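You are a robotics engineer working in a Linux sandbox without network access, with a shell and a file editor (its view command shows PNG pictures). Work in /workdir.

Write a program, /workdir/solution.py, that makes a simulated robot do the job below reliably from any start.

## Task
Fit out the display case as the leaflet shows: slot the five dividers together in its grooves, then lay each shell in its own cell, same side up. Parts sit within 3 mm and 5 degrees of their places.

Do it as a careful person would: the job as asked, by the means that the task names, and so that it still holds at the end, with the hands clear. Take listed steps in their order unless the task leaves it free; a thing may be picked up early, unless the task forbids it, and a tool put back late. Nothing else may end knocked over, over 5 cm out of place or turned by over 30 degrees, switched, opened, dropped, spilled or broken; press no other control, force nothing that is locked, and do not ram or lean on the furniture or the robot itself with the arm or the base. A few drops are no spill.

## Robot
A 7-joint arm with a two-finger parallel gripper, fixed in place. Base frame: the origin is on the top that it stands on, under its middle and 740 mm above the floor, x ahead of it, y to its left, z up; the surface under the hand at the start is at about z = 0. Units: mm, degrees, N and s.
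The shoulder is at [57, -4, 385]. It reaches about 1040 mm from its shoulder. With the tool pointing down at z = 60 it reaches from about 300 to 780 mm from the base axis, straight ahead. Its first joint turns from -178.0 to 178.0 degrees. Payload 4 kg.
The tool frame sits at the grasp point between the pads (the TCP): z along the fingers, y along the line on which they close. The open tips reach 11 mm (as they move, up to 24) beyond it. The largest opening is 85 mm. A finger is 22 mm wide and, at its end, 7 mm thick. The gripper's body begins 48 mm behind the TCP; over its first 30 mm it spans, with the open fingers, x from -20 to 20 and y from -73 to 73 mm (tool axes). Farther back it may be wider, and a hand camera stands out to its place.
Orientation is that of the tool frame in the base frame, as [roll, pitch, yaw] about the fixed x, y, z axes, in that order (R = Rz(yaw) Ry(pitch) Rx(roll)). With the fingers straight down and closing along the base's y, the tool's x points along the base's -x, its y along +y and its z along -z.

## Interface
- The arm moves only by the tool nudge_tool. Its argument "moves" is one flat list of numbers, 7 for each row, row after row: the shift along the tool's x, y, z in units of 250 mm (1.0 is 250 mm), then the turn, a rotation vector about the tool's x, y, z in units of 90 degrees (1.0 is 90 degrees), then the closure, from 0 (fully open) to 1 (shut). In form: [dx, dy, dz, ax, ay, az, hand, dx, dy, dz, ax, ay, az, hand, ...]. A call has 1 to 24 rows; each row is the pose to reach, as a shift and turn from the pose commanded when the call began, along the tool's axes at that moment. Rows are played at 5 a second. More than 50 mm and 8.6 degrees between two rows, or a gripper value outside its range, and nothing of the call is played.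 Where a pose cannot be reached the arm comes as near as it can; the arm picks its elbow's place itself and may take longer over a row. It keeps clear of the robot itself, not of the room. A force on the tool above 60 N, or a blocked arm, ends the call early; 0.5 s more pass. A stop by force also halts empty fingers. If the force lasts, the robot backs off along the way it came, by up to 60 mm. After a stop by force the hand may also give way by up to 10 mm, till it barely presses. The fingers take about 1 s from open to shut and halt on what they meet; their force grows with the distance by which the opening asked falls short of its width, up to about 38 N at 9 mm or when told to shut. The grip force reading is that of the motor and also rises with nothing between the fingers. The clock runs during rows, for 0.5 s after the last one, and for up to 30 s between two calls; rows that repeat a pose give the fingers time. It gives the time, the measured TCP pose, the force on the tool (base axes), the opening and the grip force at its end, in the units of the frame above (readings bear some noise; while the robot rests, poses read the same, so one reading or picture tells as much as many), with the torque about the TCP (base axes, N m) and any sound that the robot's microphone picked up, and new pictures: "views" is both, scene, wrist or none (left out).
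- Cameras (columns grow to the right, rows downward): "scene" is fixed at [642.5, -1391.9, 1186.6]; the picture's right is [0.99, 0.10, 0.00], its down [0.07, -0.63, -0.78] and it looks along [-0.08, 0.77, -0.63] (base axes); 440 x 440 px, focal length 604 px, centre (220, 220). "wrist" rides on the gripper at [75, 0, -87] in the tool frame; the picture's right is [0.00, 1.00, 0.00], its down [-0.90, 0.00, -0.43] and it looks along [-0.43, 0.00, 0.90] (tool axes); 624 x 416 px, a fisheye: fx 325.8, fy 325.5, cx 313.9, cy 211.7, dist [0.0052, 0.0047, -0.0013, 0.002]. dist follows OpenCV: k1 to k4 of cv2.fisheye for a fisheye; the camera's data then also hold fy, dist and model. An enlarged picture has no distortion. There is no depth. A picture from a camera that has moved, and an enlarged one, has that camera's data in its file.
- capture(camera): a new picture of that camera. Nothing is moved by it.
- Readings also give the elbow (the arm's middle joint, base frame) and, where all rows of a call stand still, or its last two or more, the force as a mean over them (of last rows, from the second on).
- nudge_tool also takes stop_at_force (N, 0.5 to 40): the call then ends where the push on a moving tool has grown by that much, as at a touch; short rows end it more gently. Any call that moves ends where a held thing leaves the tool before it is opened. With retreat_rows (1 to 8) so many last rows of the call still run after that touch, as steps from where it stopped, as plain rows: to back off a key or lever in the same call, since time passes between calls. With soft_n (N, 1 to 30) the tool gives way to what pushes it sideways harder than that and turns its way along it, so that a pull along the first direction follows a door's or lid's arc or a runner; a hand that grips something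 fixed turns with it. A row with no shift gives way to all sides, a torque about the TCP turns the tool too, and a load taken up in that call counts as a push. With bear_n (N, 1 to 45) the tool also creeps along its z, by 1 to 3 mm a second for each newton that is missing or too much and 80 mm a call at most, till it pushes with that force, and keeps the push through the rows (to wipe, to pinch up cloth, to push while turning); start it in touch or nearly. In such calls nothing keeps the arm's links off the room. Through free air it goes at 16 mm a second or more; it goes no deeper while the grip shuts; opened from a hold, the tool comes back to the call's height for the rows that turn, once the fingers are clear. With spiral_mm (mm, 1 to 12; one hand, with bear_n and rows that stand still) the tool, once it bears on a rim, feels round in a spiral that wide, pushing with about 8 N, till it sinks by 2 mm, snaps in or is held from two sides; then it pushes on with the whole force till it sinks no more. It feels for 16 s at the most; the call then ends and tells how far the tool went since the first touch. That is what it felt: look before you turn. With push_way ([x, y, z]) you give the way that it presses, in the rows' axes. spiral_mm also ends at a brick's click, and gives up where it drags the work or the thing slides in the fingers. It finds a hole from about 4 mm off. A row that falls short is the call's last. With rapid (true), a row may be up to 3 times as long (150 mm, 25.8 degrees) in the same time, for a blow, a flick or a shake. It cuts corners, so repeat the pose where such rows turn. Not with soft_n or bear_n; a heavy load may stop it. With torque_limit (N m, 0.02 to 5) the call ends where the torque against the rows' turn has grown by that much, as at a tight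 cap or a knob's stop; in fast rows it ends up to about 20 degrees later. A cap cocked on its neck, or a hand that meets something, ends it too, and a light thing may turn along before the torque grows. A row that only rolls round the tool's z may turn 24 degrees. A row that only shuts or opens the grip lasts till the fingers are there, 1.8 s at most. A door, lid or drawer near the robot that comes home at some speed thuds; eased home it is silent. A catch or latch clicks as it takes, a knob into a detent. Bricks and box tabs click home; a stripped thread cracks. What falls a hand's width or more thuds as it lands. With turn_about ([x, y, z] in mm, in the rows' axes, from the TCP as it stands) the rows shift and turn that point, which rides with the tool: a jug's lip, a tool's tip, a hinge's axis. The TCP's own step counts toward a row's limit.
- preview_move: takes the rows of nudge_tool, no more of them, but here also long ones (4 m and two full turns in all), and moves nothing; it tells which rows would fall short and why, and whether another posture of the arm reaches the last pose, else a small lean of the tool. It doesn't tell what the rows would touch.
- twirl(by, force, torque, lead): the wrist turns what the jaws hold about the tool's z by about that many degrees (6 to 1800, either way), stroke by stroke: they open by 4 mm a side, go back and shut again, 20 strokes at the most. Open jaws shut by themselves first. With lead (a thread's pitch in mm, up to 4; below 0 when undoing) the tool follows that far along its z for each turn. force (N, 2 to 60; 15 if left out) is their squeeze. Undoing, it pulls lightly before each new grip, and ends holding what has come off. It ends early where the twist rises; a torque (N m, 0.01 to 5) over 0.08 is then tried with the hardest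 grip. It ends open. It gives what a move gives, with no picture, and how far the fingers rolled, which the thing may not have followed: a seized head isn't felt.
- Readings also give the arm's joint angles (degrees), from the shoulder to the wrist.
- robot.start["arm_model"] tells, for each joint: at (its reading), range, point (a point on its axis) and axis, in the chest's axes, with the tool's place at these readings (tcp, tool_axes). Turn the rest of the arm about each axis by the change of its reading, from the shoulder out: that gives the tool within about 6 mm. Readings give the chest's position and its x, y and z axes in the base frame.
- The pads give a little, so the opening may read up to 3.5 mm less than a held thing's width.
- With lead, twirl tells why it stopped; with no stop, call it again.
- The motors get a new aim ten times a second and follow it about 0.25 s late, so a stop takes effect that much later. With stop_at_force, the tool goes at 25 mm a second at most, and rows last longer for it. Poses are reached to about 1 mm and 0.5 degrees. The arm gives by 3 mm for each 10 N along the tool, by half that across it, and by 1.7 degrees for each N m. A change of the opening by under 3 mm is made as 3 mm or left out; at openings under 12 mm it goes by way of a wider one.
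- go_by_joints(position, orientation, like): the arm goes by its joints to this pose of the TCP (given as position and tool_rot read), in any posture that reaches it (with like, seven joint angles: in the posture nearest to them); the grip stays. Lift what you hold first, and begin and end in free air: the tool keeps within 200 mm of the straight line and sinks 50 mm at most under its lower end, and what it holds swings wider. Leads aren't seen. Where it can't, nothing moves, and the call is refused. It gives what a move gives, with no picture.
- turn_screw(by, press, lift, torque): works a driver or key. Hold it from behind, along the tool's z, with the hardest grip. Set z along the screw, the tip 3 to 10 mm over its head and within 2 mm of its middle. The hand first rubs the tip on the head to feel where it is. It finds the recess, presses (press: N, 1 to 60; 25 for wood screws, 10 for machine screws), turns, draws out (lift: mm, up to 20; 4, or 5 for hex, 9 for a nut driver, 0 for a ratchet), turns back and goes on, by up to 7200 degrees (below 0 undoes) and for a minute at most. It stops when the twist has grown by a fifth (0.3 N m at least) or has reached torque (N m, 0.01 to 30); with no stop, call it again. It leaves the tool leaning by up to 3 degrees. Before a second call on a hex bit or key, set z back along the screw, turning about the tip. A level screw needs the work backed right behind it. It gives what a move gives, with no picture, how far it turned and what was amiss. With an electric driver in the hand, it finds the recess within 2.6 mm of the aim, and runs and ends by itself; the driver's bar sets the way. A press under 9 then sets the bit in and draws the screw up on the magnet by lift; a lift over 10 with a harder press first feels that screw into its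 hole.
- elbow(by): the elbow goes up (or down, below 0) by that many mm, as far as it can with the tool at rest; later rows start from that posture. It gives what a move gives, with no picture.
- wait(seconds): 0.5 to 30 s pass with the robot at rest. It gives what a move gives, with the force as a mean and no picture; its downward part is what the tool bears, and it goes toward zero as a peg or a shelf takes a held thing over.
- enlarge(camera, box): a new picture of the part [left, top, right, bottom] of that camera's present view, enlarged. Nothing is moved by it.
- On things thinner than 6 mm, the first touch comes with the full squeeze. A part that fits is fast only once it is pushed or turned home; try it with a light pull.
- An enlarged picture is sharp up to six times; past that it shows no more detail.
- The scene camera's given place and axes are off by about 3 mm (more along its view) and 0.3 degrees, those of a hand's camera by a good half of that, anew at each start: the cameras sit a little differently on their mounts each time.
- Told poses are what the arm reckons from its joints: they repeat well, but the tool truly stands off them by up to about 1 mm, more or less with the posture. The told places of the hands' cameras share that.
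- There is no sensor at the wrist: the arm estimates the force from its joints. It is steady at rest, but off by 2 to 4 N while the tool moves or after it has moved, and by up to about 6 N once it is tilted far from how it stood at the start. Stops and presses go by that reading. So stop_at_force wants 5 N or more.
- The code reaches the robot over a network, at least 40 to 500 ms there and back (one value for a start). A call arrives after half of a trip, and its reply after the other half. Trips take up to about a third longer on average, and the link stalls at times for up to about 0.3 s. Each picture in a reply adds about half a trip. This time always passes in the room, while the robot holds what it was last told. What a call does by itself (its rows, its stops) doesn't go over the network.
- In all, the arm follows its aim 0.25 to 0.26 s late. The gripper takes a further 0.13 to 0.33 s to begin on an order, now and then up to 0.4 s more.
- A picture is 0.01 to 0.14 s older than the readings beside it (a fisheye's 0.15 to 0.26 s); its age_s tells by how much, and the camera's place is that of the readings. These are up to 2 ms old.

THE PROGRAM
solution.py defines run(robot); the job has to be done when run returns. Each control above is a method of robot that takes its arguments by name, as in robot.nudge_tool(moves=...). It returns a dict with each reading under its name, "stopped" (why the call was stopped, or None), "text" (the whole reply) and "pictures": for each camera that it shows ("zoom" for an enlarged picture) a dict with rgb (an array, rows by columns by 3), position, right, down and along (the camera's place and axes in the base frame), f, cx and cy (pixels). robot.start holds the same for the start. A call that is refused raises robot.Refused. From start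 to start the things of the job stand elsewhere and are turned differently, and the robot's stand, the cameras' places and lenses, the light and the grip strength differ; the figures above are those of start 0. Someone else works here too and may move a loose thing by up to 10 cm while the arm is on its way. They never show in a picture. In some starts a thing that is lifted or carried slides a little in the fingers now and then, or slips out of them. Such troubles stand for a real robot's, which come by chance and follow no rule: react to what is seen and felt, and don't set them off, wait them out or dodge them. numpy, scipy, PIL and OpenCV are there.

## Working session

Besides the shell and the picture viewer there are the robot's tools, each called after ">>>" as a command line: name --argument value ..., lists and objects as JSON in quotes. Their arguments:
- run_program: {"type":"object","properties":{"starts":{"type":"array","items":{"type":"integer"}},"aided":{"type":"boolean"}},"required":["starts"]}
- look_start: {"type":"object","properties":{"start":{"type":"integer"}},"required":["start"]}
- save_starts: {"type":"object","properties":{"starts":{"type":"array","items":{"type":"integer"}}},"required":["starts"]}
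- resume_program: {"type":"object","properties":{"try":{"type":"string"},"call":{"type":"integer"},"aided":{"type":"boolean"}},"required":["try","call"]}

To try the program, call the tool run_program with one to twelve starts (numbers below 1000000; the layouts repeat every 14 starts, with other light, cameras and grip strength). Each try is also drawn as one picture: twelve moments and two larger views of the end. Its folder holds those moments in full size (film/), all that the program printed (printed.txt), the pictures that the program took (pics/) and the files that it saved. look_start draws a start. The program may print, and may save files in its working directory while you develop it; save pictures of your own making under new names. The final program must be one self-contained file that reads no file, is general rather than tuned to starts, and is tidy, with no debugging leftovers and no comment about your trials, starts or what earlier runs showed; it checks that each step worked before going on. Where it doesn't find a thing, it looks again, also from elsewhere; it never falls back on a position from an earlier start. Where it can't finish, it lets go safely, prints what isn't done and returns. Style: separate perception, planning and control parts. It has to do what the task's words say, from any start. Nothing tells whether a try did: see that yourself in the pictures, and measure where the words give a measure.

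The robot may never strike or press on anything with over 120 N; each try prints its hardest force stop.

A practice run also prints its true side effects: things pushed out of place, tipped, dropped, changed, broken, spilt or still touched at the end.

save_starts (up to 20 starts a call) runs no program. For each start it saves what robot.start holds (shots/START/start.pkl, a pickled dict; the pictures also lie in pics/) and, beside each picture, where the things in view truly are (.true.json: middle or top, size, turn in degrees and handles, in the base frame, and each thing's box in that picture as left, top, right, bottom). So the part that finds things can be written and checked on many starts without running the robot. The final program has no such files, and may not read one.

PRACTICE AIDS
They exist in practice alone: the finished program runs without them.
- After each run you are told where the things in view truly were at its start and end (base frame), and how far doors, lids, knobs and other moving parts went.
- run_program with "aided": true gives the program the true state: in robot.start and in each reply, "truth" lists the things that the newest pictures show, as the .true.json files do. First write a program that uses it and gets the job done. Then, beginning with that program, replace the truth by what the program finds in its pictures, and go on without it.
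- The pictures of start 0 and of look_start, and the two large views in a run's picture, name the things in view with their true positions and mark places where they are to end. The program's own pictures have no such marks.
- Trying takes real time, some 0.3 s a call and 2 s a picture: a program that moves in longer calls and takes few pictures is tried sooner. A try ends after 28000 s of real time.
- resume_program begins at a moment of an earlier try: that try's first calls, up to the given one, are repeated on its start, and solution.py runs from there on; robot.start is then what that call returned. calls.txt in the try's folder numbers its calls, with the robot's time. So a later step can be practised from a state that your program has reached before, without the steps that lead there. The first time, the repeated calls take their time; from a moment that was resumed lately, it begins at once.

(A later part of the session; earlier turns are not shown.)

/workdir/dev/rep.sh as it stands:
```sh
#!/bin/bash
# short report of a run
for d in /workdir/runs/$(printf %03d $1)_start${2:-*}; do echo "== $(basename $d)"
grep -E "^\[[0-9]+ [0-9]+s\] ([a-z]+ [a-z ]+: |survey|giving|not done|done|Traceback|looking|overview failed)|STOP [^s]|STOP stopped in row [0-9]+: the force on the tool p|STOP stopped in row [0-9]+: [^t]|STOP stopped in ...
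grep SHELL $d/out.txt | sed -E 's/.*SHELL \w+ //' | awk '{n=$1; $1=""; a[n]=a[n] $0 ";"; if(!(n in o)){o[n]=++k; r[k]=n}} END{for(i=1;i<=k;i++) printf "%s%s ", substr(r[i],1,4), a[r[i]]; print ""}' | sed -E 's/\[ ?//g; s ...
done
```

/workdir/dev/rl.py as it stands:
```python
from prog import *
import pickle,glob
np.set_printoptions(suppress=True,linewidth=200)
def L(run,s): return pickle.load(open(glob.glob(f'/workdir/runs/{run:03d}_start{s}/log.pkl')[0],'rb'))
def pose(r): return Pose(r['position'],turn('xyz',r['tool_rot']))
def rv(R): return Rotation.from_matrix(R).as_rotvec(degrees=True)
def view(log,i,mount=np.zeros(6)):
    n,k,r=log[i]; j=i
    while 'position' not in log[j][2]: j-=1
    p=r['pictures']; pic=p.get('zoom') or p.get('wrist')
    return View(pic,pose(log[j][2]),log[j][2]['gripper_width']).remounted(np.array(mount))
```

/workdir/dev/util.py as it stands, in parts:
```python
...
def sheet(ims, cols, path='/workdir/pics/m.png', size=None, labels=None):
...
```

>>> run_program --starts '[531,532,533,534,535,536,537,538,539,540,541,542]'

```text
start 531: the program ran to its end; ended at 967 s after 646 calls; force stops 0; side effects: none; picture: runs/036_start531/film.png
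truly, at the start (base frame, mm): display case middle [370.0, 280.0, 20.0], turned -2.0 degrees; long divider middle [75.0, 256.0, 19.0], turned -1.0 degrees; long divider middle [77.0, 336.0, 19.0], turned -1.0 degrees; short divider middle [74.0, 216.0, 19.0], turned -1.0 degrees; short divider middle [76.0, 296.0, 19.0], turned -1.0 degrees; short divider middle [78.0, 376.0, 19.0], turned -1.0 degrees; scallop shell middle [660.0, 325.0, 16.0], turned 74.0 degrees; cockle shell middle [724.0, 202.0, 19.0], turned 89.0 degrees; mussel shell middle [596.0, 388.0, 16.0], turned 98.0 degrees; clam shell middle [660.0, 264.0, 16.0], turned 113.0 degrees; whelk shell middle [724.0, 387.0, 18.0], turned 72.0 degrees; snail shell middle [596.0, 202.0, 19.0], turned 65.0 degrees; turret shell middle [724.0, 264.0, 16.0], turned 100.0 degrees; periwinkle shell middle [660.0, 388.0, 18.0], turned 85.0 degrees; urchin shell middle [596.0, 264.0, 18.0], turned 76.0 degrees; tiger cowrie shell middle [724.0, 326.0, 18.0], turned 111.0 degrees
truly, at the end (base frame, mm): display case middle [370.0, 280.0, 20.0], turned -2.0 degrees; long divider middle [370.0, 265.0, 19.0], turned -2.0 degrees; long divider middle [372.0, 325.0, 19.0], turned -2.0 degrees; short divider middle [432.0, 293.0, 19.0], turned 88.0 degrees; short divider middle [371.0, 295.0, 19.0], turned 88.0 degrees; short divider middle [310.0, 297.0, 19.0], turned 88.0 degrees; scallop shell middle [281.0, 360.0, 16.0], turned 57.0 degrees; cockle shell middle [343.0, 358.0, 19.0], turned 58.0 degrees; mussel shell middle [404.0, 355.0, 16.0], turned 58.0 degrees; clam shell middle [465.0, 352.0, 16.0], turned 58.0 degrees; whelk shell middle [280.0, 298.0, 18.0], turned 57.0 degrees; snail shell middle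 [342.0, 296.0, 19.0], turned 57.0 degrees; turret shell middle [402.0, 294.0, 16.0], turned 58.0 degrees; periwinkle shell middle [463.0, 292.0, 18.0], turned 58.0 degrees; urchin shell middle [278.0, 238.0, 18.0], turned 60.0 degrees; tiger cowrie shell middle [338.0, 235.0, 18.0], turned 57.0 degrees
[645 963s] SHELL teal turban [-0.3  0.8] 0.2
[646 967s] done

start 532: the program ran to its end; ended at 862 s after 625 calls; force stops 0; side effects: none; picture: runs/036_start532/film.png
truly, at the start (base frame, mm): display case middle [472.0, -66.0, 20.0], turned -46.0 degrees; long divider middle [195.0, 161.0, 19.0], turned -42.0 degrees; long divider middle [249.0, 221.0, 19.0], turned -42.0 degrees; short divider middle [168.0, 131.0, 19.0], turned -42.0 degrees; short divider middle [222.0, 191.0, 19.0], turned -42.0 degrees; short divider middle [275.0, 250.0, 19.0], turned -42.0 degrees; scallop shell middle [697.0, -236.0, 16.0], turned 29.0 degrees; cockle shell middle [655.0, -369.0, 19.0], turned 44.0 degrees; mussel shell middle [696.0, -147.0, 16.0], turned 53.0 degrees; clam shell middle [654.0, -280.0, 16.0], turned 68.0 degrees; whelk shell middle [786.0, -238.0, 18.0], turned 27.0 degrees; snail shell middle [564.0, -279.0, 19.0], turned 20.0 degrees; turret shell middle [699.0, -325.0, 16.0], turned 55.0 degrees; periwinkle shell middle [741.0, -193.0, 18.0], turned 40.0 degrees; urchin shell middle [608.0, -235.0, 18.0], turned 31.0 degrees; tiger cowrie shell middle [743.0, -282.0, 18.0], turned 66.0 degrees
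truly, at the end (base frame, mm): display case middle [472.0, -66.0, 20.0], turned -46.0 degrees; long divider middle [462.0, -76.0, 19.0], turned -46.0 degrees; long divider middle [506.0, -34.0, 19.0], turned -46.0 degrees; short divider middle [526.0, -99.0, 19.0], turned 44.0 degrees; short divider middle [484.0, -55.0, 19.0], turned 44.0 degrees; short divider middle [441.0, -11.0, 19.0], turned 44.0 degrees; scallop shell middle [463.0, 53.0, 16.0], turned 13.0 degrees; cockle shell middle [506.0, 8.0, 19.0], turned 15.0 degrees; mussel shell middle [548.0, -34.0, 16.0], turned 13.0 degrees; clam shell middle [591.0, -79.0, 16.0], turned 13.0 degrees; whelk shell middle [421.0, 10.0, 18.0], turned 13.0 degrees; snail shell middle [462.0, -34.0, 19.0], turned 14.0 degrees; turret shell middle [504.0, -77.0, 16.0], turned 14.0 degrees; periwinkle shell middle [547.0, -121.0, 18.0], turned 15.0 degrees; urchin shell middle [377.0, -32.0, 18.0], turned 12.0 degrees; tiger cowrie shell middle [419.0, -76.0, 18.0], turned 12.0 degrees
[624 858s] SHELL teal turban [0.8 0.4] -0.1
[625 862s] done

start 533: the program ran to its end; ended at 775 s after 643 calls; force stops 0; side effects: none; picture: runs/036_start533/film.png
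truly, at the start (base frame, mm): display case middle [465.0, -75.0, 20.0], turned -41.0 degrees; long divider middle [213.0, 135.0, 19.0], turned -23.0 degrees; long divider middle [244.0, 208.0, 19.0], turned -23.0 degrees; short divider middle [198.0, 98.0, 19.0], turned -23.0 degrees; short divider middle [229.0, 171.0, 19.0], turned -23.0 degrees; short divider middle [260.0, 245.0, 19.0], turned -23.0 degrees; scallop shell middle [697.0, -236.0, 16.0], turned 29.0 degrees; cockle shell middle [655.0, -369.0, 19.0], turned 44.0 degrees; mussel shell middle [696.0, -147.0, 16.0], turned 53.0 degrees; clam shell middle [654.0, -280.0, 16.0], turned 68.0 degrees; whelk shell middle [786.0, -238.0, 18.0], turned 27.0 degrees; snail shell middle [564.0, -279.0, 19.0], turned 20.0 degrees; turret shell middle [699.0, -325.0, 16.0], turned 55.0 degrees; periwinkle shell middle [741.0, -193.0, 18.0], turned 40.0 degrees; urchin shell middle [608.0, -235.0, 18.0], turned 31.0 degrees; tiger cowrie shell middle [743.0, -282.0, 18.0], turned 66.0 degrees
truly, at the end (base frame, mm): display case middle [465.0, -75.0, 20.0], turned -41.0 degrees; long divider middle [456.0, -86.0, 19.0], turned -41.0 degrees; long divider middle [495.0, -40.0, 19.0], turned -41.0 degrees; short divider middle [354.0, -202.0, 11.0], turned -41.0 degrees; short divider middle [476.0, -64.0, 19.0], turned 49.0 degrees; short divider middle [429.0, -24.0, 19.0], turned 49.0 degrees; scallop shell middle [697.0, -236.0, 16.0], turned 29.0 degrees; cockle shell middle [655.0, -369.0, 19.0], turned 44.0 degrees; mussel shell middle [696.0, -147.0, 16.0], turned 53.0 degrees; clam shell middle [654.0, -280.0, 16.0], turned 68.0 degrees; whelk shell middle [786.0, -238.0, 18.0], turned 27.0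 degrees; snail shell middle [564.0, -279.0, 19.0], turned 20.0 degrees; turret shell middle [699.0, -325.0, 16.0], turned 55.0 degrees; periwinkle shell middle [741.0, -193.0, 18.0], turned 40.0 degrees; urchin shell middle [608.0, -235.0, 18.0], turned 31.0 degrees; tiger cowrie shell middle [743.0, -282.0, 18.0], turned 66.0 degrees
[642 772s] right short divider: the fingers missed it
[643 775s] not done: right short divider, red scallop, white cockle, blue mussel, yellow clam, orange whelk, violet snail, cream turret, black periwinkle, green urchin, tiger cowrie, pink conch, teal turban

start 534: the program ran to its end; ended at 1005 s after 633 calls; force stops 0; side effects: none; picture: runs/036_start534/film.png
truly, at the start (base frame, mm): display case middle [373.0, 286.0, 20.0], turned -2.0 degrees; long divider middle [73.0, 258.0, 19.0], turned 1.0 degrees; long divider middle [71.0, 338.0, 19.0], turned 1.0 degrees; short divider middle [74.0, 218.0, 19.0], turned 1.0 degrees; short divider middle [72.0, 298.0, 19.0], turned 1.0 degrees; short divider middle [71.0, 378.0, 19.0], turned 1.0 degrees; scallop shell middle [660.0, 326.0, 16.0], turned 74.0 degrees; cockle shell middle [724.0, 202.0, 19.0], turned 89.0 degrees; mussel shell middle [596.0, 388.0, 16.0], turned 98.0 degrees; clam shell middle [660.0, 264.0, 16.0], turned 113.0 degrees; whelk shell middle [724.0, 388.0, 18.0], turned 72.0 degrees; snail shell middle [596.0, 202.0, 19.0], turned 65.0 degrees; turret shell middle [724.0, 264.0, 16.0], turned 100.0 degrees; periwinkle shell middle [660.0, 388.0, 18.0], turned 85.0 degrees; urchin shell middle [596.0, 264.0, 18.0], turned 76.0 degrees; tiger cowrie shell middle [724.0, 326.0, 18.0], turned 111.0 degrees
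truly, at the end (base frame, mm): display case middle [373.0, 286.0, 20.0], turned -2.0 degrees; long divider middle [372.0, 271.0, 19.0], turned -2.0 degrees; long divider middle [374.0, 332.0, 19.0], turned -2.0 degrees; short divider middle [434.0, 299.0, 19.0], turned 88.0 degrees; short divider middle [373.0, 301.0, 19.0], turned 88.0 degrees; short divider middle [312.0, 304.0, 19.0], turned 88.0 degrees; scallop shell middle [284.0, 366.0, 16.0], turned 57.0 degrees; cockle shell middle [346.0, 364.0, 19.0], turned 58.0 degrees; mussel shell middle [406.0, 361.0, 16.0], turned 59.0 degrees; clam shell middle [467.0, 359.0, 16.0], turned 56.0 degrees; whelk shell middle [283.0, 305.0, 18.0], turned 56.0 degrees; snail shell middle [345.0, 303.0, 19.0], turned 57.0 degrees; turret shell middle [403.0, 300.0, 16.0], turned 58.0 degrees; periwinkle shell middle [465.0, 298.0, 18.0], turned 58.0 degrees; urchin shell middle [280.0, 244.0, 18.0], turned 58.0 degrees; tiger cowrie shell middle [341.0, 242.0, 18.0], turned 56.0 degrees
[632 1001s] SHELL teal turban [0.5 0.8] 0.6
[633 1005s] done

start 535: the program ran to its end; ended at 1052 s after 683 calls; force stops 0; side effects: none; picture: runs/036_start535/film.png
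truly, at the start (base frame, mm): display case middle [465.0, -59.0, 20.0], turned -45.0 degrees; long divider middle [211.0, 160.0, 19.0], turned -47.0 degrees; long divider middle [270.0, 215.0, 19.0], turned -47.0 degrees; short divider middle [182.0, 133.0, 19.0], turned -47.0 degrees; short divider middle [241.0, 187.0, 19.0], turned -47.0 degrees; short divider middle [299.0, 242.0, 19.0], turned -47.0 degrees; scallop shell middle [697.0, -236.0, 16.0], turned 29.0 degrees; cockle shell middle [655.0, -369.0, 19.0], turned 44.0 degrees; mussel shell middle [696.0, -147.0, 16.0], turned 53.0 degrees; clam shell middle [654.0, -280.0, 16.0], turned 68.0 degrees; whelk shell middle [786.0, -238.0, 18.0], turned 27.0 degrees; snail shell middle [564.0, -279.0, 19.0], turned 20.0 degrees; turret shell middle [699.0, -325.0, 16.0], turned 55.0 degrees; periwinkle shell middle [741.0, -193.0, 18.0], turned 40.0 degrees; urchin shell middle [608.0, -235.0, 18.0], turned 31.0 degrees; tiger cowrie shell middle [743.0, -282.0, 18.0], turned 66.0 degrees
truly, at the end (base frame, mm): display case middle [466.0, -59.0, 20.0], turned -45.0 degrees; long divider middle [455.0, -69.0, 19.0], turned -45.0 degrees; long divider middle [499.0, -27.0, 19.0], turned -45.0 degrees; short divider middle [520.0, -91.0, 19.0], turned 45.0 degrees; short divider middle [477.0, -48.0, 19.0], turned 44.0 degrees; short divider middle [434.0, -4.0, 19.0], turned 45.0 degrees; scallop shell middle [456.0, 59.0, 16.0], turned 14.0 degrees; cockle shell middle [498.0, 16.0, 19.0], turned 15.0 degrees; mussel shell middle [542.0, -27.0, 16.0], turned 15.0 degrees; clam shell middle [585.0, -71.0, 16.0], turned 14.0 degrees; whelk shell middle [413.0, 16.0, 18.0], turned 13.0 degrees; snail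 shell middle [455.0, -27.0, 19.0], turned 15.0 degrees; turret shell middle [498.0, -70.0, 16.0], turned 15.0 degrees; periwinkle shell middle [541.0, -113.0, 18.0], turned 15.0 degrees; urchin shell middle [369.0, -26.0, 18.0], turned 17.0 degrees; tiger cowrie shell middle [412.0, -69.0, 18.0], turned 14.0 degrees
[682 1048s] SHELL teal turban [0.  1.1] -0.5
[683 1052s] done

start 536: the program ran to its end; ended at 849 s after 646 calls; force stops 0; side effects: none; picture: runs/036_start536/film.png
truly, at the start (base frame, mm): display case middle [465.0, -82.0, 20.0], turned -48.0 degrees; long divider middle [219.0, 114.0, 19.0], turned -45.0 degrees; long divider middle [275.0, 170.0, 19.0], turned -45.0 degrees; short divider middle [190.0, 86.0, 19.0], turned -45.0 degrees; short divider middle [247.0, 142.0, 19.0], turned -45.0 degrees; short divider middle [303.0, 199.0, 19.0], turned -45.0 degrees; scallop shell middle [697.0, -236.0, 16.0], turned 29.0 degrees; cockle shell middle [655.0, -369.0, 19.0], turned 44.0 degrees; mussel shell middle [696.0, -147.0, 16.0], turned 53.0 degrees; clam shell middle [654.0, -280.0, 16.0], turned 68.0 degrees; whelk shell middle [786.0, -238.0, 18.0], turned 27.0 degrees; snail shell middle [564.0, -279.0, 19.0], turned 20.0 degrees; turret shell middle [699.0, -325.0, 16.0], turned 55.0 degrees; periwinkle shell middle [741.0, -193.0, 18.0], turned 40.0 degrees; urchin shell middle [608.0, -235.0, 18.0], turned 31.0 degrees; tiger cowrie shell middle [743.0, -282.0, 18.0], turned 66.0 degrees
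truly, at the end (base frame, mm): display case middle [465.0, -82.0, 20.0], turned -48.0 degrees; long divider middle [454.0, -92.0, 19.0], turned -48.0 degrees; long divider middle [499.0, -51.0, 19.0], turned -48.0 degrees; short divider middle [517.0, -117.0, 19.0], turned 42.0 degrees; short divider middle [476.0, -71.0, 19.0], turned 42.0 degrees; short divider middle [436.0, -26.0, 19.0], turned 42.0 degrees; scallop shell middle [460.0, 36.0, 16.0], turned 11.0 degrees; cockle shell middle [501.0, -7.0, 19.0], turned 12.0 degrees; mussel shell middle [543.0, -53.0, 16.0], turned 12.0 degrees; clam shell middle [584.0, -100.0, 16.0], turned 11.0 degrees; whelk shell middle [414.0, -5.0, 18.0], turned 12.0 degrees; snail shell middle [456.0, -50.0, 19.0], turned 11.0 degrees; turret shell middle [498.0, -95.0, 16.0], turned 12.0 degrees; periwinkle shell middle [538.0, -141.0, 18.0], turned 12.0 degrees; urchin shell middle [370.0, -46.0, 18.0], turned 11.0 degrees; tiger cowrie shell middle [411.0, -91.0, 18.0], turned 11.0 degrees
[645 845s] SHELL teal turban [0.6 0.8] 0.6
[646 849s] done

start 537: the program ran to its end; ended at 1078 s after 785 calls; force stops 0; side effects: none; picture: runs/036_start537/film.png
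truly, at the start (base frame, mm): display case middle [455.0, -71.0, 20.0], turned -48.0 degrees; long divider middle [218.0, 140.0, 19.0], turned -48.0 degrees; long divider middle [278.0, 193.0, 19.0], turned -48.0 degrees; short divider middle [189.0, 113.0, 19.0], turned -48.0 degrees; short divider middle [248.0, 166.0, 19.0], turned -48.0 degrees; short divider middle [308.0, 220.0, 19.0], turned -48.0 degrees; scallop shell middle [697.0, -236.0, 16.0], turned 29.0 degrees; cockle shell middle [655.0, -369.0, 19.0], turned 44.0 degrees; mussel shell middle [696.0, -147.0, 16.0], turned 53.0 degrees; clam shell middle [654.0, -280.0, 16.0], turned 68.0 degrees; whelk shell middle [786.0, -238.0, 18.0], turned 27.0 degrees; snail shell middle [564.0, -279.0, 19.0], turned 20.0 degrees; turret shell middle [699.0, -325.0, 16.0], turned 55.0 degrees; periwinkle shell middle [741.0, -193.0, 18.0], turned 40.0 degrees; urchin shell middle [608.0, -235.0, 18.0], turned 31.0 degrees; tiger cowrie shell middle [743.0, -282.0, 18.0], turned 66.0 degrees
truly, at the end (base frame, mm): display case middle [454.0, -72.0, 20.0], turned -48.0 degrees; long divider middle [443.0, -81.0, 19.0], turned -48.0 degrees; long divider middle [488.0, -40.0, 19.0], turned -48.0 degrees; short divider middle [507.0, -106.0, 19.0], turned 42.0 degrees; short divider middle [466.0, -60.0, 19.0], turned 42.0 degrees; short divider middle [425.0, -15.0, 19.0], turned 42.0 degrees; scallop shell middle [449.0, 47.0, 16.0], turned 12.0 degrees; cockle shell middle [490.0, 2.0, 19.0], turned 12.0 degrees; mussel shell middle [531.0, -43.0, 16.0], turned 13.0 degrees; clam shell middle [572.0, -89.0, 16.0], turned 11.0 degrees; whelk shell middle [404.0, 6.0, 18.0], turned 12.0 degrees; snail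 shell middle [445.0, -39.0, 19.0], turned 12.0 degrees; turret shell middle [486.0, -84.0, 16.0], turned 12.0 degrees; periwinkle shell middle [527.0, -128.0, 18.0], turned 14.0 degrees; urchin shell middle [359.0, -34.0, 18.0], turned 12.0 degrees; tiger cowrie shell middle [399.0, -79.0, 18.0], turned 12.0 degrees
[784 1075s] SHELL teal turban [0.8 0.8] -0.2
[785 1078s] done

start 538: the program ran to its end; ended at 1090 s after 800 calls; force stops 0; side effects: none; picture: runs/036_start538/film.png
truly, at the start (base frame, mm): display case middle [376.0, 269.0, 20.0], turned 7.0 degrees; long divider middle [30.0, 261.0, 19.0], turned 2.0 degrees; long divider middle [27.0, 341.0, 19.0], turned 2.0 degrees; short divider middle [32.0, 221.0, 19.0], turned 2.0 degrees; short divider middle [28.0, 301.0, 19.0], turned 2.0 degrees; short divider middle [25.0, 381.0, 19.0], turned 2.0 degrees; scallop shell middle [660.0, 325.0, 16.0], turned 74.0 degrees; cockle shell middle [724.0, 202.0, 19.0], turned 89.0 degrees; mussel shell middle [596.0, 388.0, 16.0], turned 98.0 degrees; clam shell middle [660.0, 264.0, 16.0], turned 113.0 degrees; whelk shell middle [724.0, 387.0, 18.0], turned 72.0 degrees; snail shell middle [596.0, 202.0, 19.0], turned 65.0 degrees; turret shell middle [724.0, 264.0, 16.0], turned 100.0 degrees; periwinkle shell middle [660.0, 388.0, 18.0], turned 85.0 degrees; urchin shell middle [596.0, 264.0, 18.0], turned 76.0 degrees; tiger cowrie shell middle [724.0, 326.0, 18.0], turned 111.0 degrees
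truly, at the end (base frame, mm): display case middle [376.0, 268.0, 20.0], turned 7.0 degrees; long divider middle [378.0, 254.0, 19.0], turned 7.0 degrees; long divider middle [371.0, 315.0, 19.0], turned 8.0 degrees; short divider middle [435.0, 292.0, 19.0], turned 97.0 degrees; short divider middle [374.0, 284.0, 19.0], turned 97.0 degrees; short divider middle [314.0, 276.0, 19.0], turned 97.0 degrees; scallop shell middle [276.0, 332.0, 16.0], turned 66.0 degrees; cockle shell middle [337.0, 339.0, 19.0], turned 68.0 degrees; mussel shell middle [397.0, 348.0, 16.0], turned 69.0 degrees; clam shell middle [457.0, 356.0, 16.0], turned 67.0 degrees; whelk shell middle [285.0, 272.0, 18.0], turned 65.0 degrees; snail shell middle [345.0, 280.0, 19.0], turned 66.0 degrees; turret shell middle [403.0, 287.0, 16.0], turned 67.0 degrees; periwinkle shell middle [466.0, 296.0, 18.0], turned 67.0 degrees; urchin shell middle [292.0, 211.0, 18.0], turned 70.0 degrees; tiger cowrie shell middle [354.0, 219.0, 18.0], turned 66.0 degrees
[799 1086s] SHELL teal turban [ 1.1 -0.3] -0.5
[800 1090s] done

start 539: the program ran to its end; ended at 984 s after 710 calls; force stops 0; side effects: none; picture: runs/036_start539/film.png
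truly, at the start (base frame, mm): display case middle [386.0, 284.0, 20.0], turned 0.0 degrees; long divider middle [80.0, 263.0, 19.0], turned 3.0 degrees; long divider middle [76.0, 343.0, 19.0], turned 3.0 degrees; short divider middle [82.0, 223.0, 19.0], turned 3.0 degrees; short divider middle [78.0, 303.0, 19.0], turned 3.0 degrees; short divider middle [74.0, 383.0, 19.0], turned 3.0 degrees; scallop shell middle [660.0, 325.0, 16.0], turned 74.0 degrees; cockle shell middle [724.0, 202.0, 19.0], turned 89.0 degrees; mussel shell middle [596.0, 388.0, 16.0], turned 98.0 degrees; clam shell middle [660.0, 264.0, 16.0], turned 113.0 degrees; whelk shell middle [724.0, 387.0, 18.0], turned 72.0 degrees; snail shell middle [596.0, 202.0, 19.0], turned 65.0 degrees; turret shell middle [724.0, 264.0, 16.0], turned 100.0 degrees; periwinkle shell middle [660.0, 388.0, 18.0], turned 85.0 degrees; urchin shell middle [596.0, 264.0, 18.0], turned 76.0 degrees; tiger cowrie shell middle [724.0, 326.0, 18.0], turned 111.0 degrees
truly, at the end (base frame, mm): display case middle [386.0, 284.0, 20.0], turned 0.0 degrees; long divider middle [386.0, 269.0, 19.0], turned 0.0 degrees; long divider middle [386.0, 330.0, 19.0], turned 0.0 degrees; short divider middle [392.0, 111.0, 11.0], turned 0.0 degrees; short divider middle [386.0, 299.0, 19.0], turned 90.0 degrees; short divider middle [325.0, 299.0, 19.0], turned 90.0 degrees; scallop shell middle [660.0, 325.0, 16.0], turned 74.0 degrees; cockle shell middle [724.0, 202.0, 19.0], turned 89.0 degrees; mussel shell middle [596.0, 388.0, 16.0], turned 98.0 degrees; clam shell middle [660.0, 264.0, 16.0], turned 113.0 degrees; whelk shell middle [724.0, 387.0, 18.0], turned 72.0 degrees; snail shell middle [596.0,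 202.0, 19.0], turned 65.0 degrees; turret shell middle [724.0, 264.0, 16.0], turned 100.0 degrees; periwinkle shell middle [660.0, 388.0, 18.0], turned 85.0 degrees; urchin shell middle [596.0, 264.0, 18.0], turned 76.0 degrees; tiger cowrie shell middle [724.0, 326.0, 18.0], turned 111.0 degrees
[709 981s] right short divider: the fingers missed it
[710 984s] not done: right short divider, red scallop, white cockle, blue mussel, yellow clam, orange whelk, violet snail, cream turret, black periwinkle, green urchin, tiger cowrie, pink conch, teal turban

start 540: the program ran to its end; ended at 904 s after 570 calls; force stops 0; side effects: none; picture: runs/036_start540/film.png
truly, at the start (base frame, mm): display case middle [480.0, -86.0, 20.0], turned -45.0 degrees; long divider middle [219.0, 115.0, 19.0], turned -28.0 degrees; long divider middle [257.0, 186.0, 19.0], turned -28.0 degrees; short divider middle [200.0, 80.0, 19.0], turned -28.0 degrees; short divider middle [238.0, 151.0, 19.0], turned -28.0 degrees; short divider middle [276.0, 221.0, 19.0], turned -28.0 degrees; scallop shell middle [697.0, -236.0, 16.0], turned 29.0 degrees; cockle shell middle [655.0, -369.0, 19.0], turned 44.0 degrees; mussel shell middle [696.0, -147.0, 16.0], turned 53.0 degrees; clam shell middle [654.0, -280.0, 16.0], turned 68.0 degrees; whelk shell middle [786.0, -238.0, 18.0], turned 27.0 degrees; snail shell middle [564.0, -279.0, 19.0], turned 20.0 degrees; turret shell middle [699.0, -325.0, 16.0], turned 55.0 degrees; periwinkle shell middle [741.0, -193.0, 18.0], turned 40.0 degrees; urchin shell middle [608.0, -235.0, 18.0], turned 31.0 degrees; tiger cowrie shell middle [743.0, -282.0, 18.0], turned 66.0 degrees
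truly, at the end (base frame, mm): display case middle [480.0, -86.0, 20.0], turned -45.0 degrees; long divider middle [469.0, -97.0, 19.0], turned -45.0 degrees; long divider middle [512.0, -53.0, 19.0], turned -45.0 degrees; short divider middle [534.0, -118.0, 19.0], turned 45.0 degrees; short divider middle [491.0, -75.0, 19.0], turned 45.0 degrees; short divider middle [448.0, -32.0, 19.0], turned 45.0 degrees; scallop shell middle [469.0, 32.0, 16.0], turned 14.0 degrees; cockle shell middle [513.0, -11.0, 19.0], turned 15.0 degrees; mussel shell middle [556.0, -54.0, 16.0], turned 15.0 degrees; clam shell middle [598.0, -96.0, 16.0], turned 15.0 degrees; whelk shell middle [427.0, -12.0, 18.0], turned 14.0 degrees; snail shell middle [469.0, -55.0, 19.0], turned 14.0 degrees; turret shell middle [513.0, -97.0, 16.0], turned 15.0 degrees; periwinkle shell middle [555.0, -140.0, 18.0], turned 16.0 degrees; urchin shell middle [384.0, -55.0, 18.0], turned 15.0 degrees; tiger cowrie shell middle [427.0, -98.0, 18.0], turned 15.0 degrees
[569 900s] SHELL teal turban [0.8 0. ] -0.3
[570 904s] done

start 541: the program ran to its end; ended at 797 s after 619 calls; force stops 0; side effects: none; picture: runs/036_start541/film.png
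truly, at the start (base frame, mm): display case middle [466.0, -72.0, 20.0], turned -47.0 degrees; long divider middle [199.0, 164.0, 19.0], turned -44.0 degrees; long divider middle [254.0, 222.0, 19.0], turned -44.0 degrees; short divider middle [171.0, 135.0, 19.0], turned -44.0 degrees; short divider middle [226.0, 193.0, 19.0], turned -44.0 degrees; short divider middle [281.0, 251.0, 19.0], turned -44.0 degrees; scallop shell middle [697.0, -236.0, 16.0], turned 29.0 degrees; cockle shell middle [655.0, -369.0, 19.0], turned 44.0 degrees; mussel shell middle [696.0, -147.0, 16.0], turned 53.0 degrees; clam shell middle [654.0, -280.0, 16.0], turned 68.0 degrees; whelk shell middle [786.0, -238.0, 18.0], turned 27.0 degrees; snail shell middle [564.0, -279.0, 19.0], turned 20.0 degrees; turret shell middle [699.0, -325.0, 16.0], turned 55.0 degrees; periwinkle shell middle [741.0, -193.0, 18.0], turned 40.0 degrees; urchin shell middle [608.0, -235.0, 18.0], turned 31.0 degrees; tiger cowrie shell middle [743.0, -282.0, 18.0], turned 66.0 degrees
truly, at the end (base frame, mm): display case middle [466.0, -72.0, 20.0], turned -47.0 degrees; long divider middle [455.0, -81.0, 19.0], turned -47.0 degrees; long divider middle [500.0, -41.0, 19.0], turned -47.0 degrees; short divider middle [519.0, -106.0, 19.0], turned 43.0 degrees; short divider middle [478.0, -61.0, 19.0], turned 43.0 degrees; short divider middle [437.0, -16.0, 19.0], turned 43.0 degrees; scallop shell middle [460.0, 47.0, 16.0], turned 11.0 degrees; cockle shell middle [501.0, 2.0, 19.0], turned 13.0 degrees; mussel shell middle [543.0, -43.0, 16.0], turned 13.0 degrees; clam shell middle [585.0, -87.0, 16.0], turned 12.0 degrees; whelk shell middle [416.0, 5.0, 18.0], turned 12.0 degrees; snail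 shell middle [457.0, -39.0, 19.0], turned 11.0 degrees; turret shell middle [498.0, -84.0, 16.0], turned 13.0 degrees; periwinkle shell middle [540.0, -129.0, 18.0], turned 13.0 degrees; urchin shell middle [372.0, -36.0, 18.0], turned 14.0 degrees; tiger cowrie shell middle [412.0, -81.0, 18.0], turned 11.0 degrees
[618 794s] SHELL teal turban [0.3 0.3] 0.1
[619 797s] done

start 542: the program ran to its end; ended at 901 s after 642 calls; force stops 0; side effects: none; picture: runs/036_start542/film.png
truly, at the start (base frame, mm): display case middle [478.0, -77.0, 20.0], turned -41.0 degrees; long divider middle [217.0, 135.0, 19.0], turned -47.0 degrees; long divider middle [276.0, 190.0, 19.0], turned -47.0 degrees; short divider middle [188.0, 108.0, 19.0], turned -47.0 degrees; short divider middle [246.0, 163.0, 19.0], turned -47.0 degrees; short divider middle [305.0, 217.0, 19.0], turned -47.0 degrees; scallop shell middle [697.0, -236.0, 16.0], turned 29.0 degrees; cockle shell middle [655.0, -369.0, 19.0], turned 44.0 degrees; mussel shell middle [696.0, -147.0, 16.0], turned 53.0 degrees; clam shell middle [654.0, -280.0, 16.0], turned 68.0 degrees; whelk shell middle [786.0, -238.0, 18.0], turned 27.0 degrees; snail shell middle [564.0, -279.0, 19.0], turned 20.0 degrees; turret shell middle [699.0, -325.0, 16.0], turned 55.0 degrees; periwinkle shell middle [741.0, -193.0, 18.0], turned 40.0 degrees; urchin shell middle [608.0, -235.0, 18.0], turned 31.0 degrees; tiger cowrie shell middle [743.0, -282.0, 18.0], turned 66.0 degrees
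truly, at the end (base frame, mm): display case middle [478.0, -77.0, 20.0], turned -41.0 degrees; long divider middle [468.0, -88.0, 19.0], turned -41.0 degrees; long divider middle [508.0, -42.0, 19.0], turned -41.0 degrees; short divider middle [534.0, -105.0, 19.0], turned 49.0 degrees; short divider middle [488.0, -65.0, 19.0], turned 49.0 degrees; short divider middle [442.0, -25.0, 19.0], turned 49.0 degrees; scallop shell middle [460.0, 40.0, 16.0], turned 18.0 degrees; cockle shell middle [505.0, 1.0, 19.0], turned 18.0 degrees; mussel shell middle [552.0, -40.0, 16.0], turned 20.0 degrees; clam shell middle [598.0, -80.0, 16.0], turned 18.0 degrees; whelk shell middle [419.0, -5.0, 18.0], turned 18.0 degrees; snail shell middle [466.0, -45.0, 19.0], turned 19.0 degrees; turret shell middle [511.0, -85.0, 16.0], turned 19.0 degrees; periwinkle shell middle [557.0, -126.0, 18.0], turned 19.0 degrees; urchin shell middle [380.0, -52.0, 18.0], turned 19.0 degrees; tiger cowrie shell middle [425.0, -92.0, 18.0], turned 18.0 degrees
[641 897s] SHELL teal turban [0.5 0.6] -0.4
[642 901s] done
```

```bash
cd /workdir/runs; for s in 533 539; do echo == $s; awk '/DIVIDER right short/{f=1} f' 036_start$s/out.txt | cut -c1-175 | head -62; done
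```

```text
== 533
[188 250s] DIVIDER right short divider (0.0, 30.0) [45.  0.  0.]
[190 252s]    rack [-0.78  0.  ] 0.14 0.81
[192 254s]    seen [-0.  -0.1  0. ] 1.0 [-11.   54.5 -23.2 134.4  11.6  20.6 137.8]
[201 265s]    case [ 0.6  -0.61] 0.2 0.85
[203 268s]   STOP stopped in row 6: the force on the tool changed by as much as was asked; the commanded pose now lies on the ro [ 363.7 -210.6   33. ] [ 363.6 -210.3   26.9] 
[204 269s]    rested [ 0.1 -0.2  0.1] [-0.2 -0.1  0. ]
[211 276s] DIVIDER right short divider (-5.0, 12.0) [0. 0. 0.]
[215 280s]    seen [-0.   0.3  0. ] 1.0 [-46.2  50.7 -15.4 111.3  19.9  32.7 155.9]
[220 286s]   STOP stopped in row 4: the held thing left the tool; the commanded pose is now the measured one [ 354.5 -202.1  112.5] [ 354.6 -202.   112.8] [-48.1  43.9 -18.1 1
[220 286s] right short divider: the arm stopped on its way
[227 295s]    rack [-4.26  2.23] 0.06 0.73
[227 295s] overview 0.72 0.92 (476.0, -62.0, -41.1) (230.0, 176.0, -22.9) (675.0, -256.0, -45.0) (-88.0, 164.0, 0.8)
[231 305s]    bar [ 354. -202.  102.] (array([ 188., -347.,   15.]), -6)
[240 312s]    stray [-29.  -16.    5.3  -5.   18.  -91.4] [8.0, -2.1, 4.2] 6030
[240 312s]    notches [41. 56.] -6
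[240 312s] STRAY [ 152.1 -359.2   22.2] -11.0 [-0.31  0.95  0.02]
[243 326s]    parked [-19.2  18.   -7.6 102.    2.8  60.2  59.6]
[246 329s]    stray grip [ -0.  19. -11.] 38.1
[250 338s]    stray gripped 0.0 [ 0.7 -0.3  0. ] [ 0.   0.4 -0. ]
[252 341s] right short divider: the fingers missed it
[259 349s]    rack [-4.73  1.38] 0.18 0.72
[259 349s] overview 0.72 0.91 (476.0, -61.0, -41.0) (229.0, 177.0, -22.8) (677.0, -256.0, -45.0) (-86.0, 164.0, 0.8)
[264 353s]    bar [ 150. -370.  102.] (array([ 150., -307.,   15.]), -45)
[276 358s]    stray [ 27.3   0.1 -12.2   0.1   0.2 -98. ] [13.0, 18.0, 20.3] 3240
[276 358s]    notches [15. 16.] 13
[276 358s] STRAY [ 178.3 -335.4    2.8] -44.9 [-0.    0.99  0.14]
[280 363s]    stray grip [-0. 18. -9.] 38.5
[285 374s]    stray gripped 0.0 [1.1 0.7 0.4] [0.2 0.4 3.7]
[287 376s] right short divider: the fingers missed it
[294 385s]    rack [-4.48  1.47] 0.01 0.76
[294 385s] overview 0.72 0.91 (477.0, -62.0, -41.0) (231.0, 177.0, -23.0) (678.0, -256.0, -45.0) (-86.0, 164.0, 0.8)
[299 389s]    bar [ 171. -343.   79.] (array([ 190., -354.,   15.]), -46)
[312 395s]    stray [  8.1   4.7 -10.2   2.3   2.6 -97.3] [10.7, 17.7, 20.0] 3420
[312 395s]    notches [14.  8.] 1
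[312 395s] STRAY [ 199.2 -357.1    4.8] -44.2 [-0.04 -0.99 -0.13]
[316 399s]    stray grip [ -0. -18. -13.] 38.5
[320 409s]    stray gripped 0.0 [-1.5 -1.2  5. ] [-0.9 -1.4  1.9]
[322 412s] right short divider: the fingers missed it
[329 420s]    rack [-6.22  2.23] 0.21 0.64
[329 420s] overview 0.73 0.92 (479.0, -61.0, -41.0) (232.0, 177.0, -22.8) (678.0, -254.0, -45.0) (-20.0, 164.0, 1.4)
[333 424s]    bar [ 206. -349.   83.] (array([ 150., -307.,   15.]), -45)
[343 429s]    stray [-30.   -0.9 -12.5   0.2   1.3 -95.2] [17.9, 17.2, 20.8] 3600
[343 429s]    notches [15. 10.] 7
[343 429s] STRAY [ 133.  -290.9    2.4] -44.8 [-0.02 -1.   -0.09]
[347 434s]    stray grip [ -0. -18. -13.] 38.4
[350 442s]   STOP stopped in row 7: the force on the tool changed by as much as was asked; the commanded pose now lies on the ro [ 133.1 -291.1   23. ] [ 133.3 -291.2   20.6] 
[352 444s]    stray gripped 0.0 [-0.9 -1.  -0.1] [-0.4 -0.   3.7]
[354 448s] right short divider: the fingers missed it
[361 456s]    rack [-4.33  1.48] 0.17 0.73
[361 456s] overview 0.72 0.92 (476.0, -62.0, -40.9) (229.0, 177.0, -22.8) (675.0, -255.0, -45.0) (-88.0, 164.0, 0.8)
[365 459s]    bar [ 226. -283.   79.] (array([ 129., -284.,   15.]), -46)
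[375 465s]    stray [  9.9  -1.9 -12.9   1.5   0.7 -94.7] [18.7, 17.0, 20.3] 2700
[375 465s]    notches [13. 11.] 9
[375 465s] STRAY [ 141.2 -298.6    2. ] -45.0 [-0.01 -1.   -0.08]
[379 469s]    stray grip [  0. -18. -13.] 38.3
[382 478s]   STOP stopped in row 8: the force on the tool changed by as much as was asked; the commanded pose now lies on the ro [ 141.7 -298.9   22.8] [ 141.4 -298.8   20.3] 
[384 480s]    stray gripped 0.0 [-0.5  0.3  0.1] [ 0.4 -0.2  3.7]
[386 484s] right short divider: the fingers missed it
[393 492s]    rack [-4.13  2.96] 0.08 0.72
[393 492s] overview 0.73 0.9 (476.0, -61.0, -41.0) (229.0, 177.0, -22.9) (675.0, -254.0, -45.0) (-86.0, 164.0, 0.8)
[397 496s]    bar [ 223. -290.   78.] (array([ 130., -283.,   15.]), -45)
[407 501s]    stray [ 15.8  -3.  -12.6  -0.1  -0.1 -95.3] [19.0, 17.7, 20.4] 2790
== 539
[197 257s] DIVIDER right short divider (52.0, 20.0) [ 0. 40.  0.]
[199 259s]    rack [0.65 0.33] -0.5 0.83
[201 261s]    seen [ 0.  -0.9  0. ] 1.0 [ 35.3  48.7 -20.4 134.2   1.3  12.5 130.3]
[209 272s]   STOP stopped in row 9: the held thing left the tool; the commanded pose is now the measured one [446.7 114.3 110.3] [446.8 114.5 110. ] [  4.6  51.  -13.5  94.   
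[209 272s] right short divider: the arm stopped on its way
[216 281s]    rack [-5.09 -0.31] -0.4 0.85
[216 281s] overview 0.69 0.8 (387.0, 300.0, -0.2) (78.0, 304.0, 2.6) (661.0, 296.0, -0.0) (-160.0, 172.0, -2.2)
[219 285s]    bar [386. 115.  96.] (array([ 371., -106.,   15.]), 39)
[228 292s]    stray [-30.  -16.  -13.9  -5.   18.   91.7] [-1.4, 7.4, -0.1] 9450
[231 297s]    bar [ 78. 304.   0.] None
[234 300s]    bar [387. 300.   0.] None
[237 303s]    bar [386. 115.  22.] (array([ 372., -106.,   15.]), 39)
[246 309s]    stray [-30.  -16.  -13.6  -5.   18.   90.4] [0.4, 6.8, 0.1] 7920
[246 309s] right short divider: it is nowhere to be seen
[253 318s]    rack [-5.41 -0.43] 0.67 0.94
[253 318s] overview 0.68 0.8 (387.0, 300.0, -0.1) (77.0, 304.0, 2.7) (661.0, 297.0, -0.0) (-160.0, 172.0, -1.9)
[256 322s]    bar [386. 115.  96.] (array([ 371., -106.,   15.]), 39)
[265 329s]    stray [-30.  -16.  -14.   -5.   18.   91.6] [-0.9, 6.2, 1.6] 8910
[268 334s]    bar [ 77. 304.   0.] None
[271 337s]    bar [387. 300.   0.] None
[274 340s]    bar [386. 115.  22.] (array([ 377., -106.,   15.]), 40)
[283 347s]    stray [-30.  -16.  -11.8  -5.   18.  -89.8] [-1.5, 6.4, 1.1] 8640
[283 347s] right short divider: it is nowhere to be seen
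[290 356s]    rack [-5.15  0.07] -0.33 0.89
[290 356s] overview 0.7 0.8 (387.0, 300.0, -0.1) (77.0, 304.0, 2.7) (661.0, 297.0, 0.0) (-160.0, 172.0, -2.2)
[293 360s]    bar [386. 115.  96.] (array([ 365., -105.,   15.]), 38)
[302 367s]    stray [-30.  -16.  -13.9  -5.   17.4  92. ] [-1.1, 7.0, 0.9] 7020
[305 371s]    bar [ 77. 304.   0.] None
[308 374s]    bar [387. 300.   0.] None
[311 377s]    bar [386. 115.  22.] (array([ 366., -105.,   15.]), 38)
[320 384s]    stray [-30.  -16.  -11.2  -5.   18.   91.9] [0.3, 8.4, 0.9] 7740
[320 384s] right short divider: it is nowhere to be seen
[327 393s]    rack [-5.52 -0.76] 0.63 0.88
[327 393s] overview 0.69 0.8 (387.0, 300.0, -0.2) (77.0, 304.0, 2.6) (661.0, 297.0, 0.0) (-160.0, 172.0, -2.2)
[330 396s]    bar [386. 115.  96.] (array([ 371., -106.,   15.]), 39)
[339 404s]    stray [-30.  -16.  -14.   -5.   16.9 -89.1] [-1.2, 6.4, 1.1] 7920
[342 409s]    bar [ 77. 304.   0.] None
[345 413s]    bar [387. 300.   0.] None
[348 415s]    bar [386. 115.  22.] (array([ 371., -105.,   15.]), 39)
[357 422s]    stray [-29.9 -16.  -13.8  -5.  -18.   14.3] [-1.0, 2.6, 0.7] 16830
[357 422s] right short divider: it is nowhere to be seen
[364 433s]    rack [-5.14 -0.31] 0.56 0.94
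[364 433s] overview 0.69 0.86 (386.0, 300.0, -0.2) (77.0, 304.0, 2.6) (660.0, 296.0, 0.0) (-160.0, 172.0, -1.9)
[367 437s]    bar [386. 115.  96.] (array([ 371., -106.,   15.]), 39)
[376 444s]    stray [-30.  -16.  -14.   -5.   17.5 -87.6] [-1.2, 6.2, 0.4] 9000
[379 449s]    bar [ 77. 304.   0.] None
[382 452s]    bar [386. 300.   0.] (array([439., 188.,  15.]), 2)
[391 459s]    stray [-14.4  10.    9.2  -2.4  -9.  -90.5] [0.4, 0.6, 0.5] 16830
[394 465s]    bar [386. 115.  22.] (array([ 377., -106.,   15.]), 40)
[403 472s]    stray [-30.  -16.  -11.3  -5.   18.   90.9] [-1.0, 7.1, 3.1] 7290
[403 472s]    notches [43. 35.] -21
[403 472s] STRAY [ 348.  -149.1   10.2] 35.5 [-0.31  0.95 -0.01]
[407 479s]    stray grip [ -0.  19. -11.] 38.1
[411 489s]    stray gripped 0.0 [ 0.  -0.5  0.3] [0.3 0.3 0.6]
[413 492s] right short divider: the fingers missed it
[420 500s]    rack [-3.75 -0.66] 0.67 0.92
[420 500s] overview 0.68 0.8 (386.0, 300.0, -0.3) (77.0, 304.0, 2.7) (660.0, 296.0, -0.0) (-160.0, 172.0, -1.9)
[424 504s]    bar [ 354. -158.   90.] (array([ 353., -112.,   15.]), 0)
[434 510s]    stray [ 22.8   0.1 -13.9  -0.2  -0.8  90.5] [21.1, 20.4, 21.1] 3150
[434 510s]    notches [0. 0.] -19
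[434 510s] STRAY [ 356.9 -112.3    0.8] -0.2 [ 0.01  1.   -0.01]
[438 515s]    stray grip [  0.  19. -11.] 38.0
```

```bash
cd /workdir/dev; N=12 ./rep.sh 36 | grep -v "^scal" | grep -v parked | cut -c1-140
```

```text
== 036_start531
[646 967s] done
== 036_start532
[625 862s] done
== 036_start533
[220 286s]   STOP stopped in row 4: the held thing left the tool; the commanded pose is now the measured one [ 354.5 -202.1  112.5] [ 354.6 
[220 286s] right short divider: the arm stopped on its way
[252 341s] right short divider: the fingers missed it
[287 376s] right short divider: the fingers missed it
[322 412s] right short divider: the fingers missed it
[354 448s] right short divider: the fingers missed it
[386 484s] right short divider: the fingers missed it
[418 520s] right short divider: the fingers missed it

== 036_start534
[206 325s]   STOP REACH [133.7 232.4  73.8] [133.7 218.9  72.3] [ 36.6  48.4 -21.2 134.8   0.5  11.4 128.1]
[207 326s] right short divider: the arm can't get down to it
[633 1005s] done
== 036_start535
[228 351s]   STOP stopped in row 4: the held thing left the tool; the commanded pose is now the measured one [ 345.7 -176.9   61. ] [ 346.1 
[228 351s] right short divider: the arm stopped on its way
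[683 1052s] done
== 036_start536
[646 849s] done
== 036_start537
[60 78s]   STOP stopped in row 4: the held thing left the tool; the commanded pose is now the measured one [226.6 130.1  69.6] [226.9 130.1 
[60 78s] front long divider: the arm stopped on its way
[228 303s]   STOP stopped in row 5: the held thing left the tool; the commanded pose is now the measured one [257.8  37.7  72. ] [257.6  38.
[228 303s] right short divider: the arm stopped on its way
[399 526s] red scallop: the fingers met something on their way down
[785 1078s] done
== 036_start538
[30 43s]   STOP stopped in row 5: the held thing left the tool; the commanded pose is now the measured one [178.2 309.9 120.6] [342.  310.6 
[30 43s] back long divider: the arm stopped on its way
[138 171s]   STOP stopped in row 5: the held thing left the tool; the commanded pose is now the measured one [132.5 265.3  72. ] [132.6 265.
[138 171s] front long divider: the arm stopped on its way
[316 404s]   STOP REACH [124.2 224.4  48.5] [121.7 224.6  44.2] [ 29.2  58.  -22.9 129.3  -2.4  17.5 139.3]
[317 405s]   STOP REACH [124.3 224.4  48.7] [121.7 224.6  44.2] [ 29.2  58.  -22.9 129.3  -2.4  17.5 139.3]
[318 407s] right short divider: it doesn't stand where it did
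[800 1090s] done
== 036_start539
[209 272s]   STOP stopped in row 9: the held thing left the tool; the commanded pose is now the measured one [446.7 114.3 110.3] [446.8 114.
[209 272s] right short divider: the arm stopped on its way
[246 309s] right short divider: it is nowhere to be seen
[283 347s] right short divider: it is nowhere to be seen
[320 384s] right short divider: it is nowhere to be seen
[357 422s] right short divider: it is nowhere to be seen
[413 492s] right short divider: the fingers missed it
[445 530s] right short divider: the fingers missed it
[477 584s] right short divider: the fingers missed it

== 036_start540
[570 904s] done
== 036_start541
[619 797s] done
== 036_start542
[642 901s] done
```

```bash
cd /workdir/dev; python3 - <<'EOF'
from fits import *
ims=[];lab=[]
for s,idx in ((533,(227,231,240)),(539,(216,219,228))):
    log=L(36,s)
    for i in idx:
        ims.append(view(log,i).rgb); lab.append(f'{s} {i}')
sheet(ims,3,labels=lab,size=520)
EOF
```

```text
(no output)
```

View /workdir/pics/m.png

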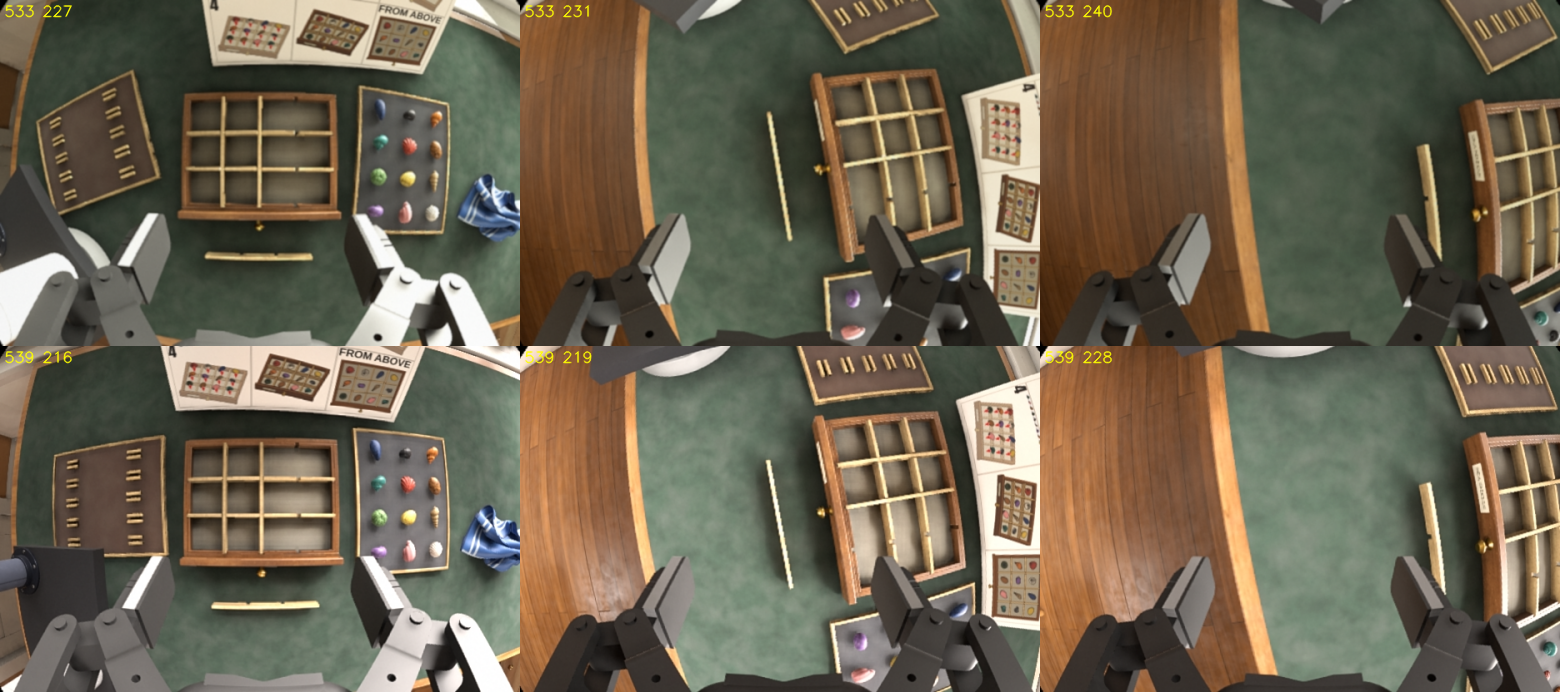

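```bash
cd /workdir/dev; cat t_stray.py | head -40; grep -l "  bar " ../runs/0{2[1-9],3*}_*/out.txt | tr '\n' ' ' | sed 's#../runs/##g; s#/out.txt##g'; echo; sed -n '/\[30[0-9] /,/\[33[0-9] /p' ../runs/036_start538/out.txt | cut -c1-170 | head -20
```

```text
from st import *
import sys,glob,io,contextlib
from multiprocessing import Pool
def one(a):
    run,s=a; res=[]
    if "mount" not in open(f"/workdir/runs/{run:03d}_start{s}/out.txt").read(): return res
    for k,o in enumerate(strays(run,s)):
        d=o['d']; buf=io.StringIO()
        with contextlib.redirect_stdout(buf):
            w=WoodMap(o['view'],Pose([*o['centre'][:2],STRAY_LEVEL]),(300.,300.),o['felt'],o['leaf'],o['blocks'])
            bar=find_bar(w,d.length,150.)
            f=None
            if bar is not None and o['fine']:
                f=fit_stray([WoodMap(v,bar,(d.length/2+50,60.),o['felt'],o['leaf'],o['blocks']) for v in o['fine']],d)
        ref=(f*MIDDLE).at if f else (bar.at if bar else o['centre'])
        t=min(o['truth'],key=lambda t:np.linalg.norm(np.array(t['centre'])-ref)) if o['truth'] else None
        res.append(f"{run},{s},{k} {d.name[:10]} bar {bar and (bar.at[:2].round(),round(bar.yaw))} fit {f and ((f*MIDDLE).at.round(1),round(f.yaw,1))} {' '.join(buf.getvalue().split())[:110]} | T {t and (t['centre'],t['yaw'],t['tilt'])}".replace('array','').replace('np.float64',''))
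    return res
if __name__=='__main__':
    jobs=[(int(r),int(d.split('start')[1])) for r in sys.argv[1:] for d in sorted(glob.glob(f'/workdir/runs/{int(r):03d}_start*'))]
    with Pool(4) as p:
        for res in p.imap(one,jobs): print('\n'.join(r for r in res[:9]))
022_start303 022_start307 023_start301 023_start303 023_start307 024_start403 024_start404 024_start405 024_start408 024_start410 027_start414 031_start414 034_start509 035_start521 036_start533 036_start535 036_start537 036_start538 036_start539 
[302 390s]    parked [ 35.4  17.9  -2.3 101.8   0.6  60.3  59.3]
[310 396s] DIVIDER right short divider (78.0, 30.0) [ 0. 40.  0.]
[312 399s]    rack [-1.23 -0.21] -0.1 0.83
[314 401s]    seen [ 0.  -0.7  0. ] 1.0 [ 27.1  53.7 -23.5 127.7  -2.9  23.7 140.1]
[316 404s]   STOP REACH [124.2 224.4  48.5] [121.7 224.6  44.2] [ 29.2  58.  -22.9 129.3  -2.4  17.5 139.3]
[317 405s]   STOP REACH [124.3 224.4  48.7] [121.7 224.6  44.2] [ 29.2  58.  -22.9 129.3  -2.4  17.5 139.3]
[318 407s] right short divider: it doesn't stand where it did
[320 414s]    parked [ 31.3  18.4  -7.9 101.3   2.9  60.7  57.2]
[326 421s]    rack [-3.98 -0.12] 0.39 0.92
[326 421s] overview 0.75 0.8 (373.0, 285.0, 7.4) (25.0, 302.0, 2.4) (658.0, 295.0, -0.0) (-184.0, 212.0, -6.8)
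[329 425s]    bar [ 31. 221.  30.] (array([ 36., 214.,  15.]), 3)
[338 434s]    stray [-3.5  8.2  4.2 -0.6 -0.6  3.6] [0.0, 5.7, 6.9] 5310
```

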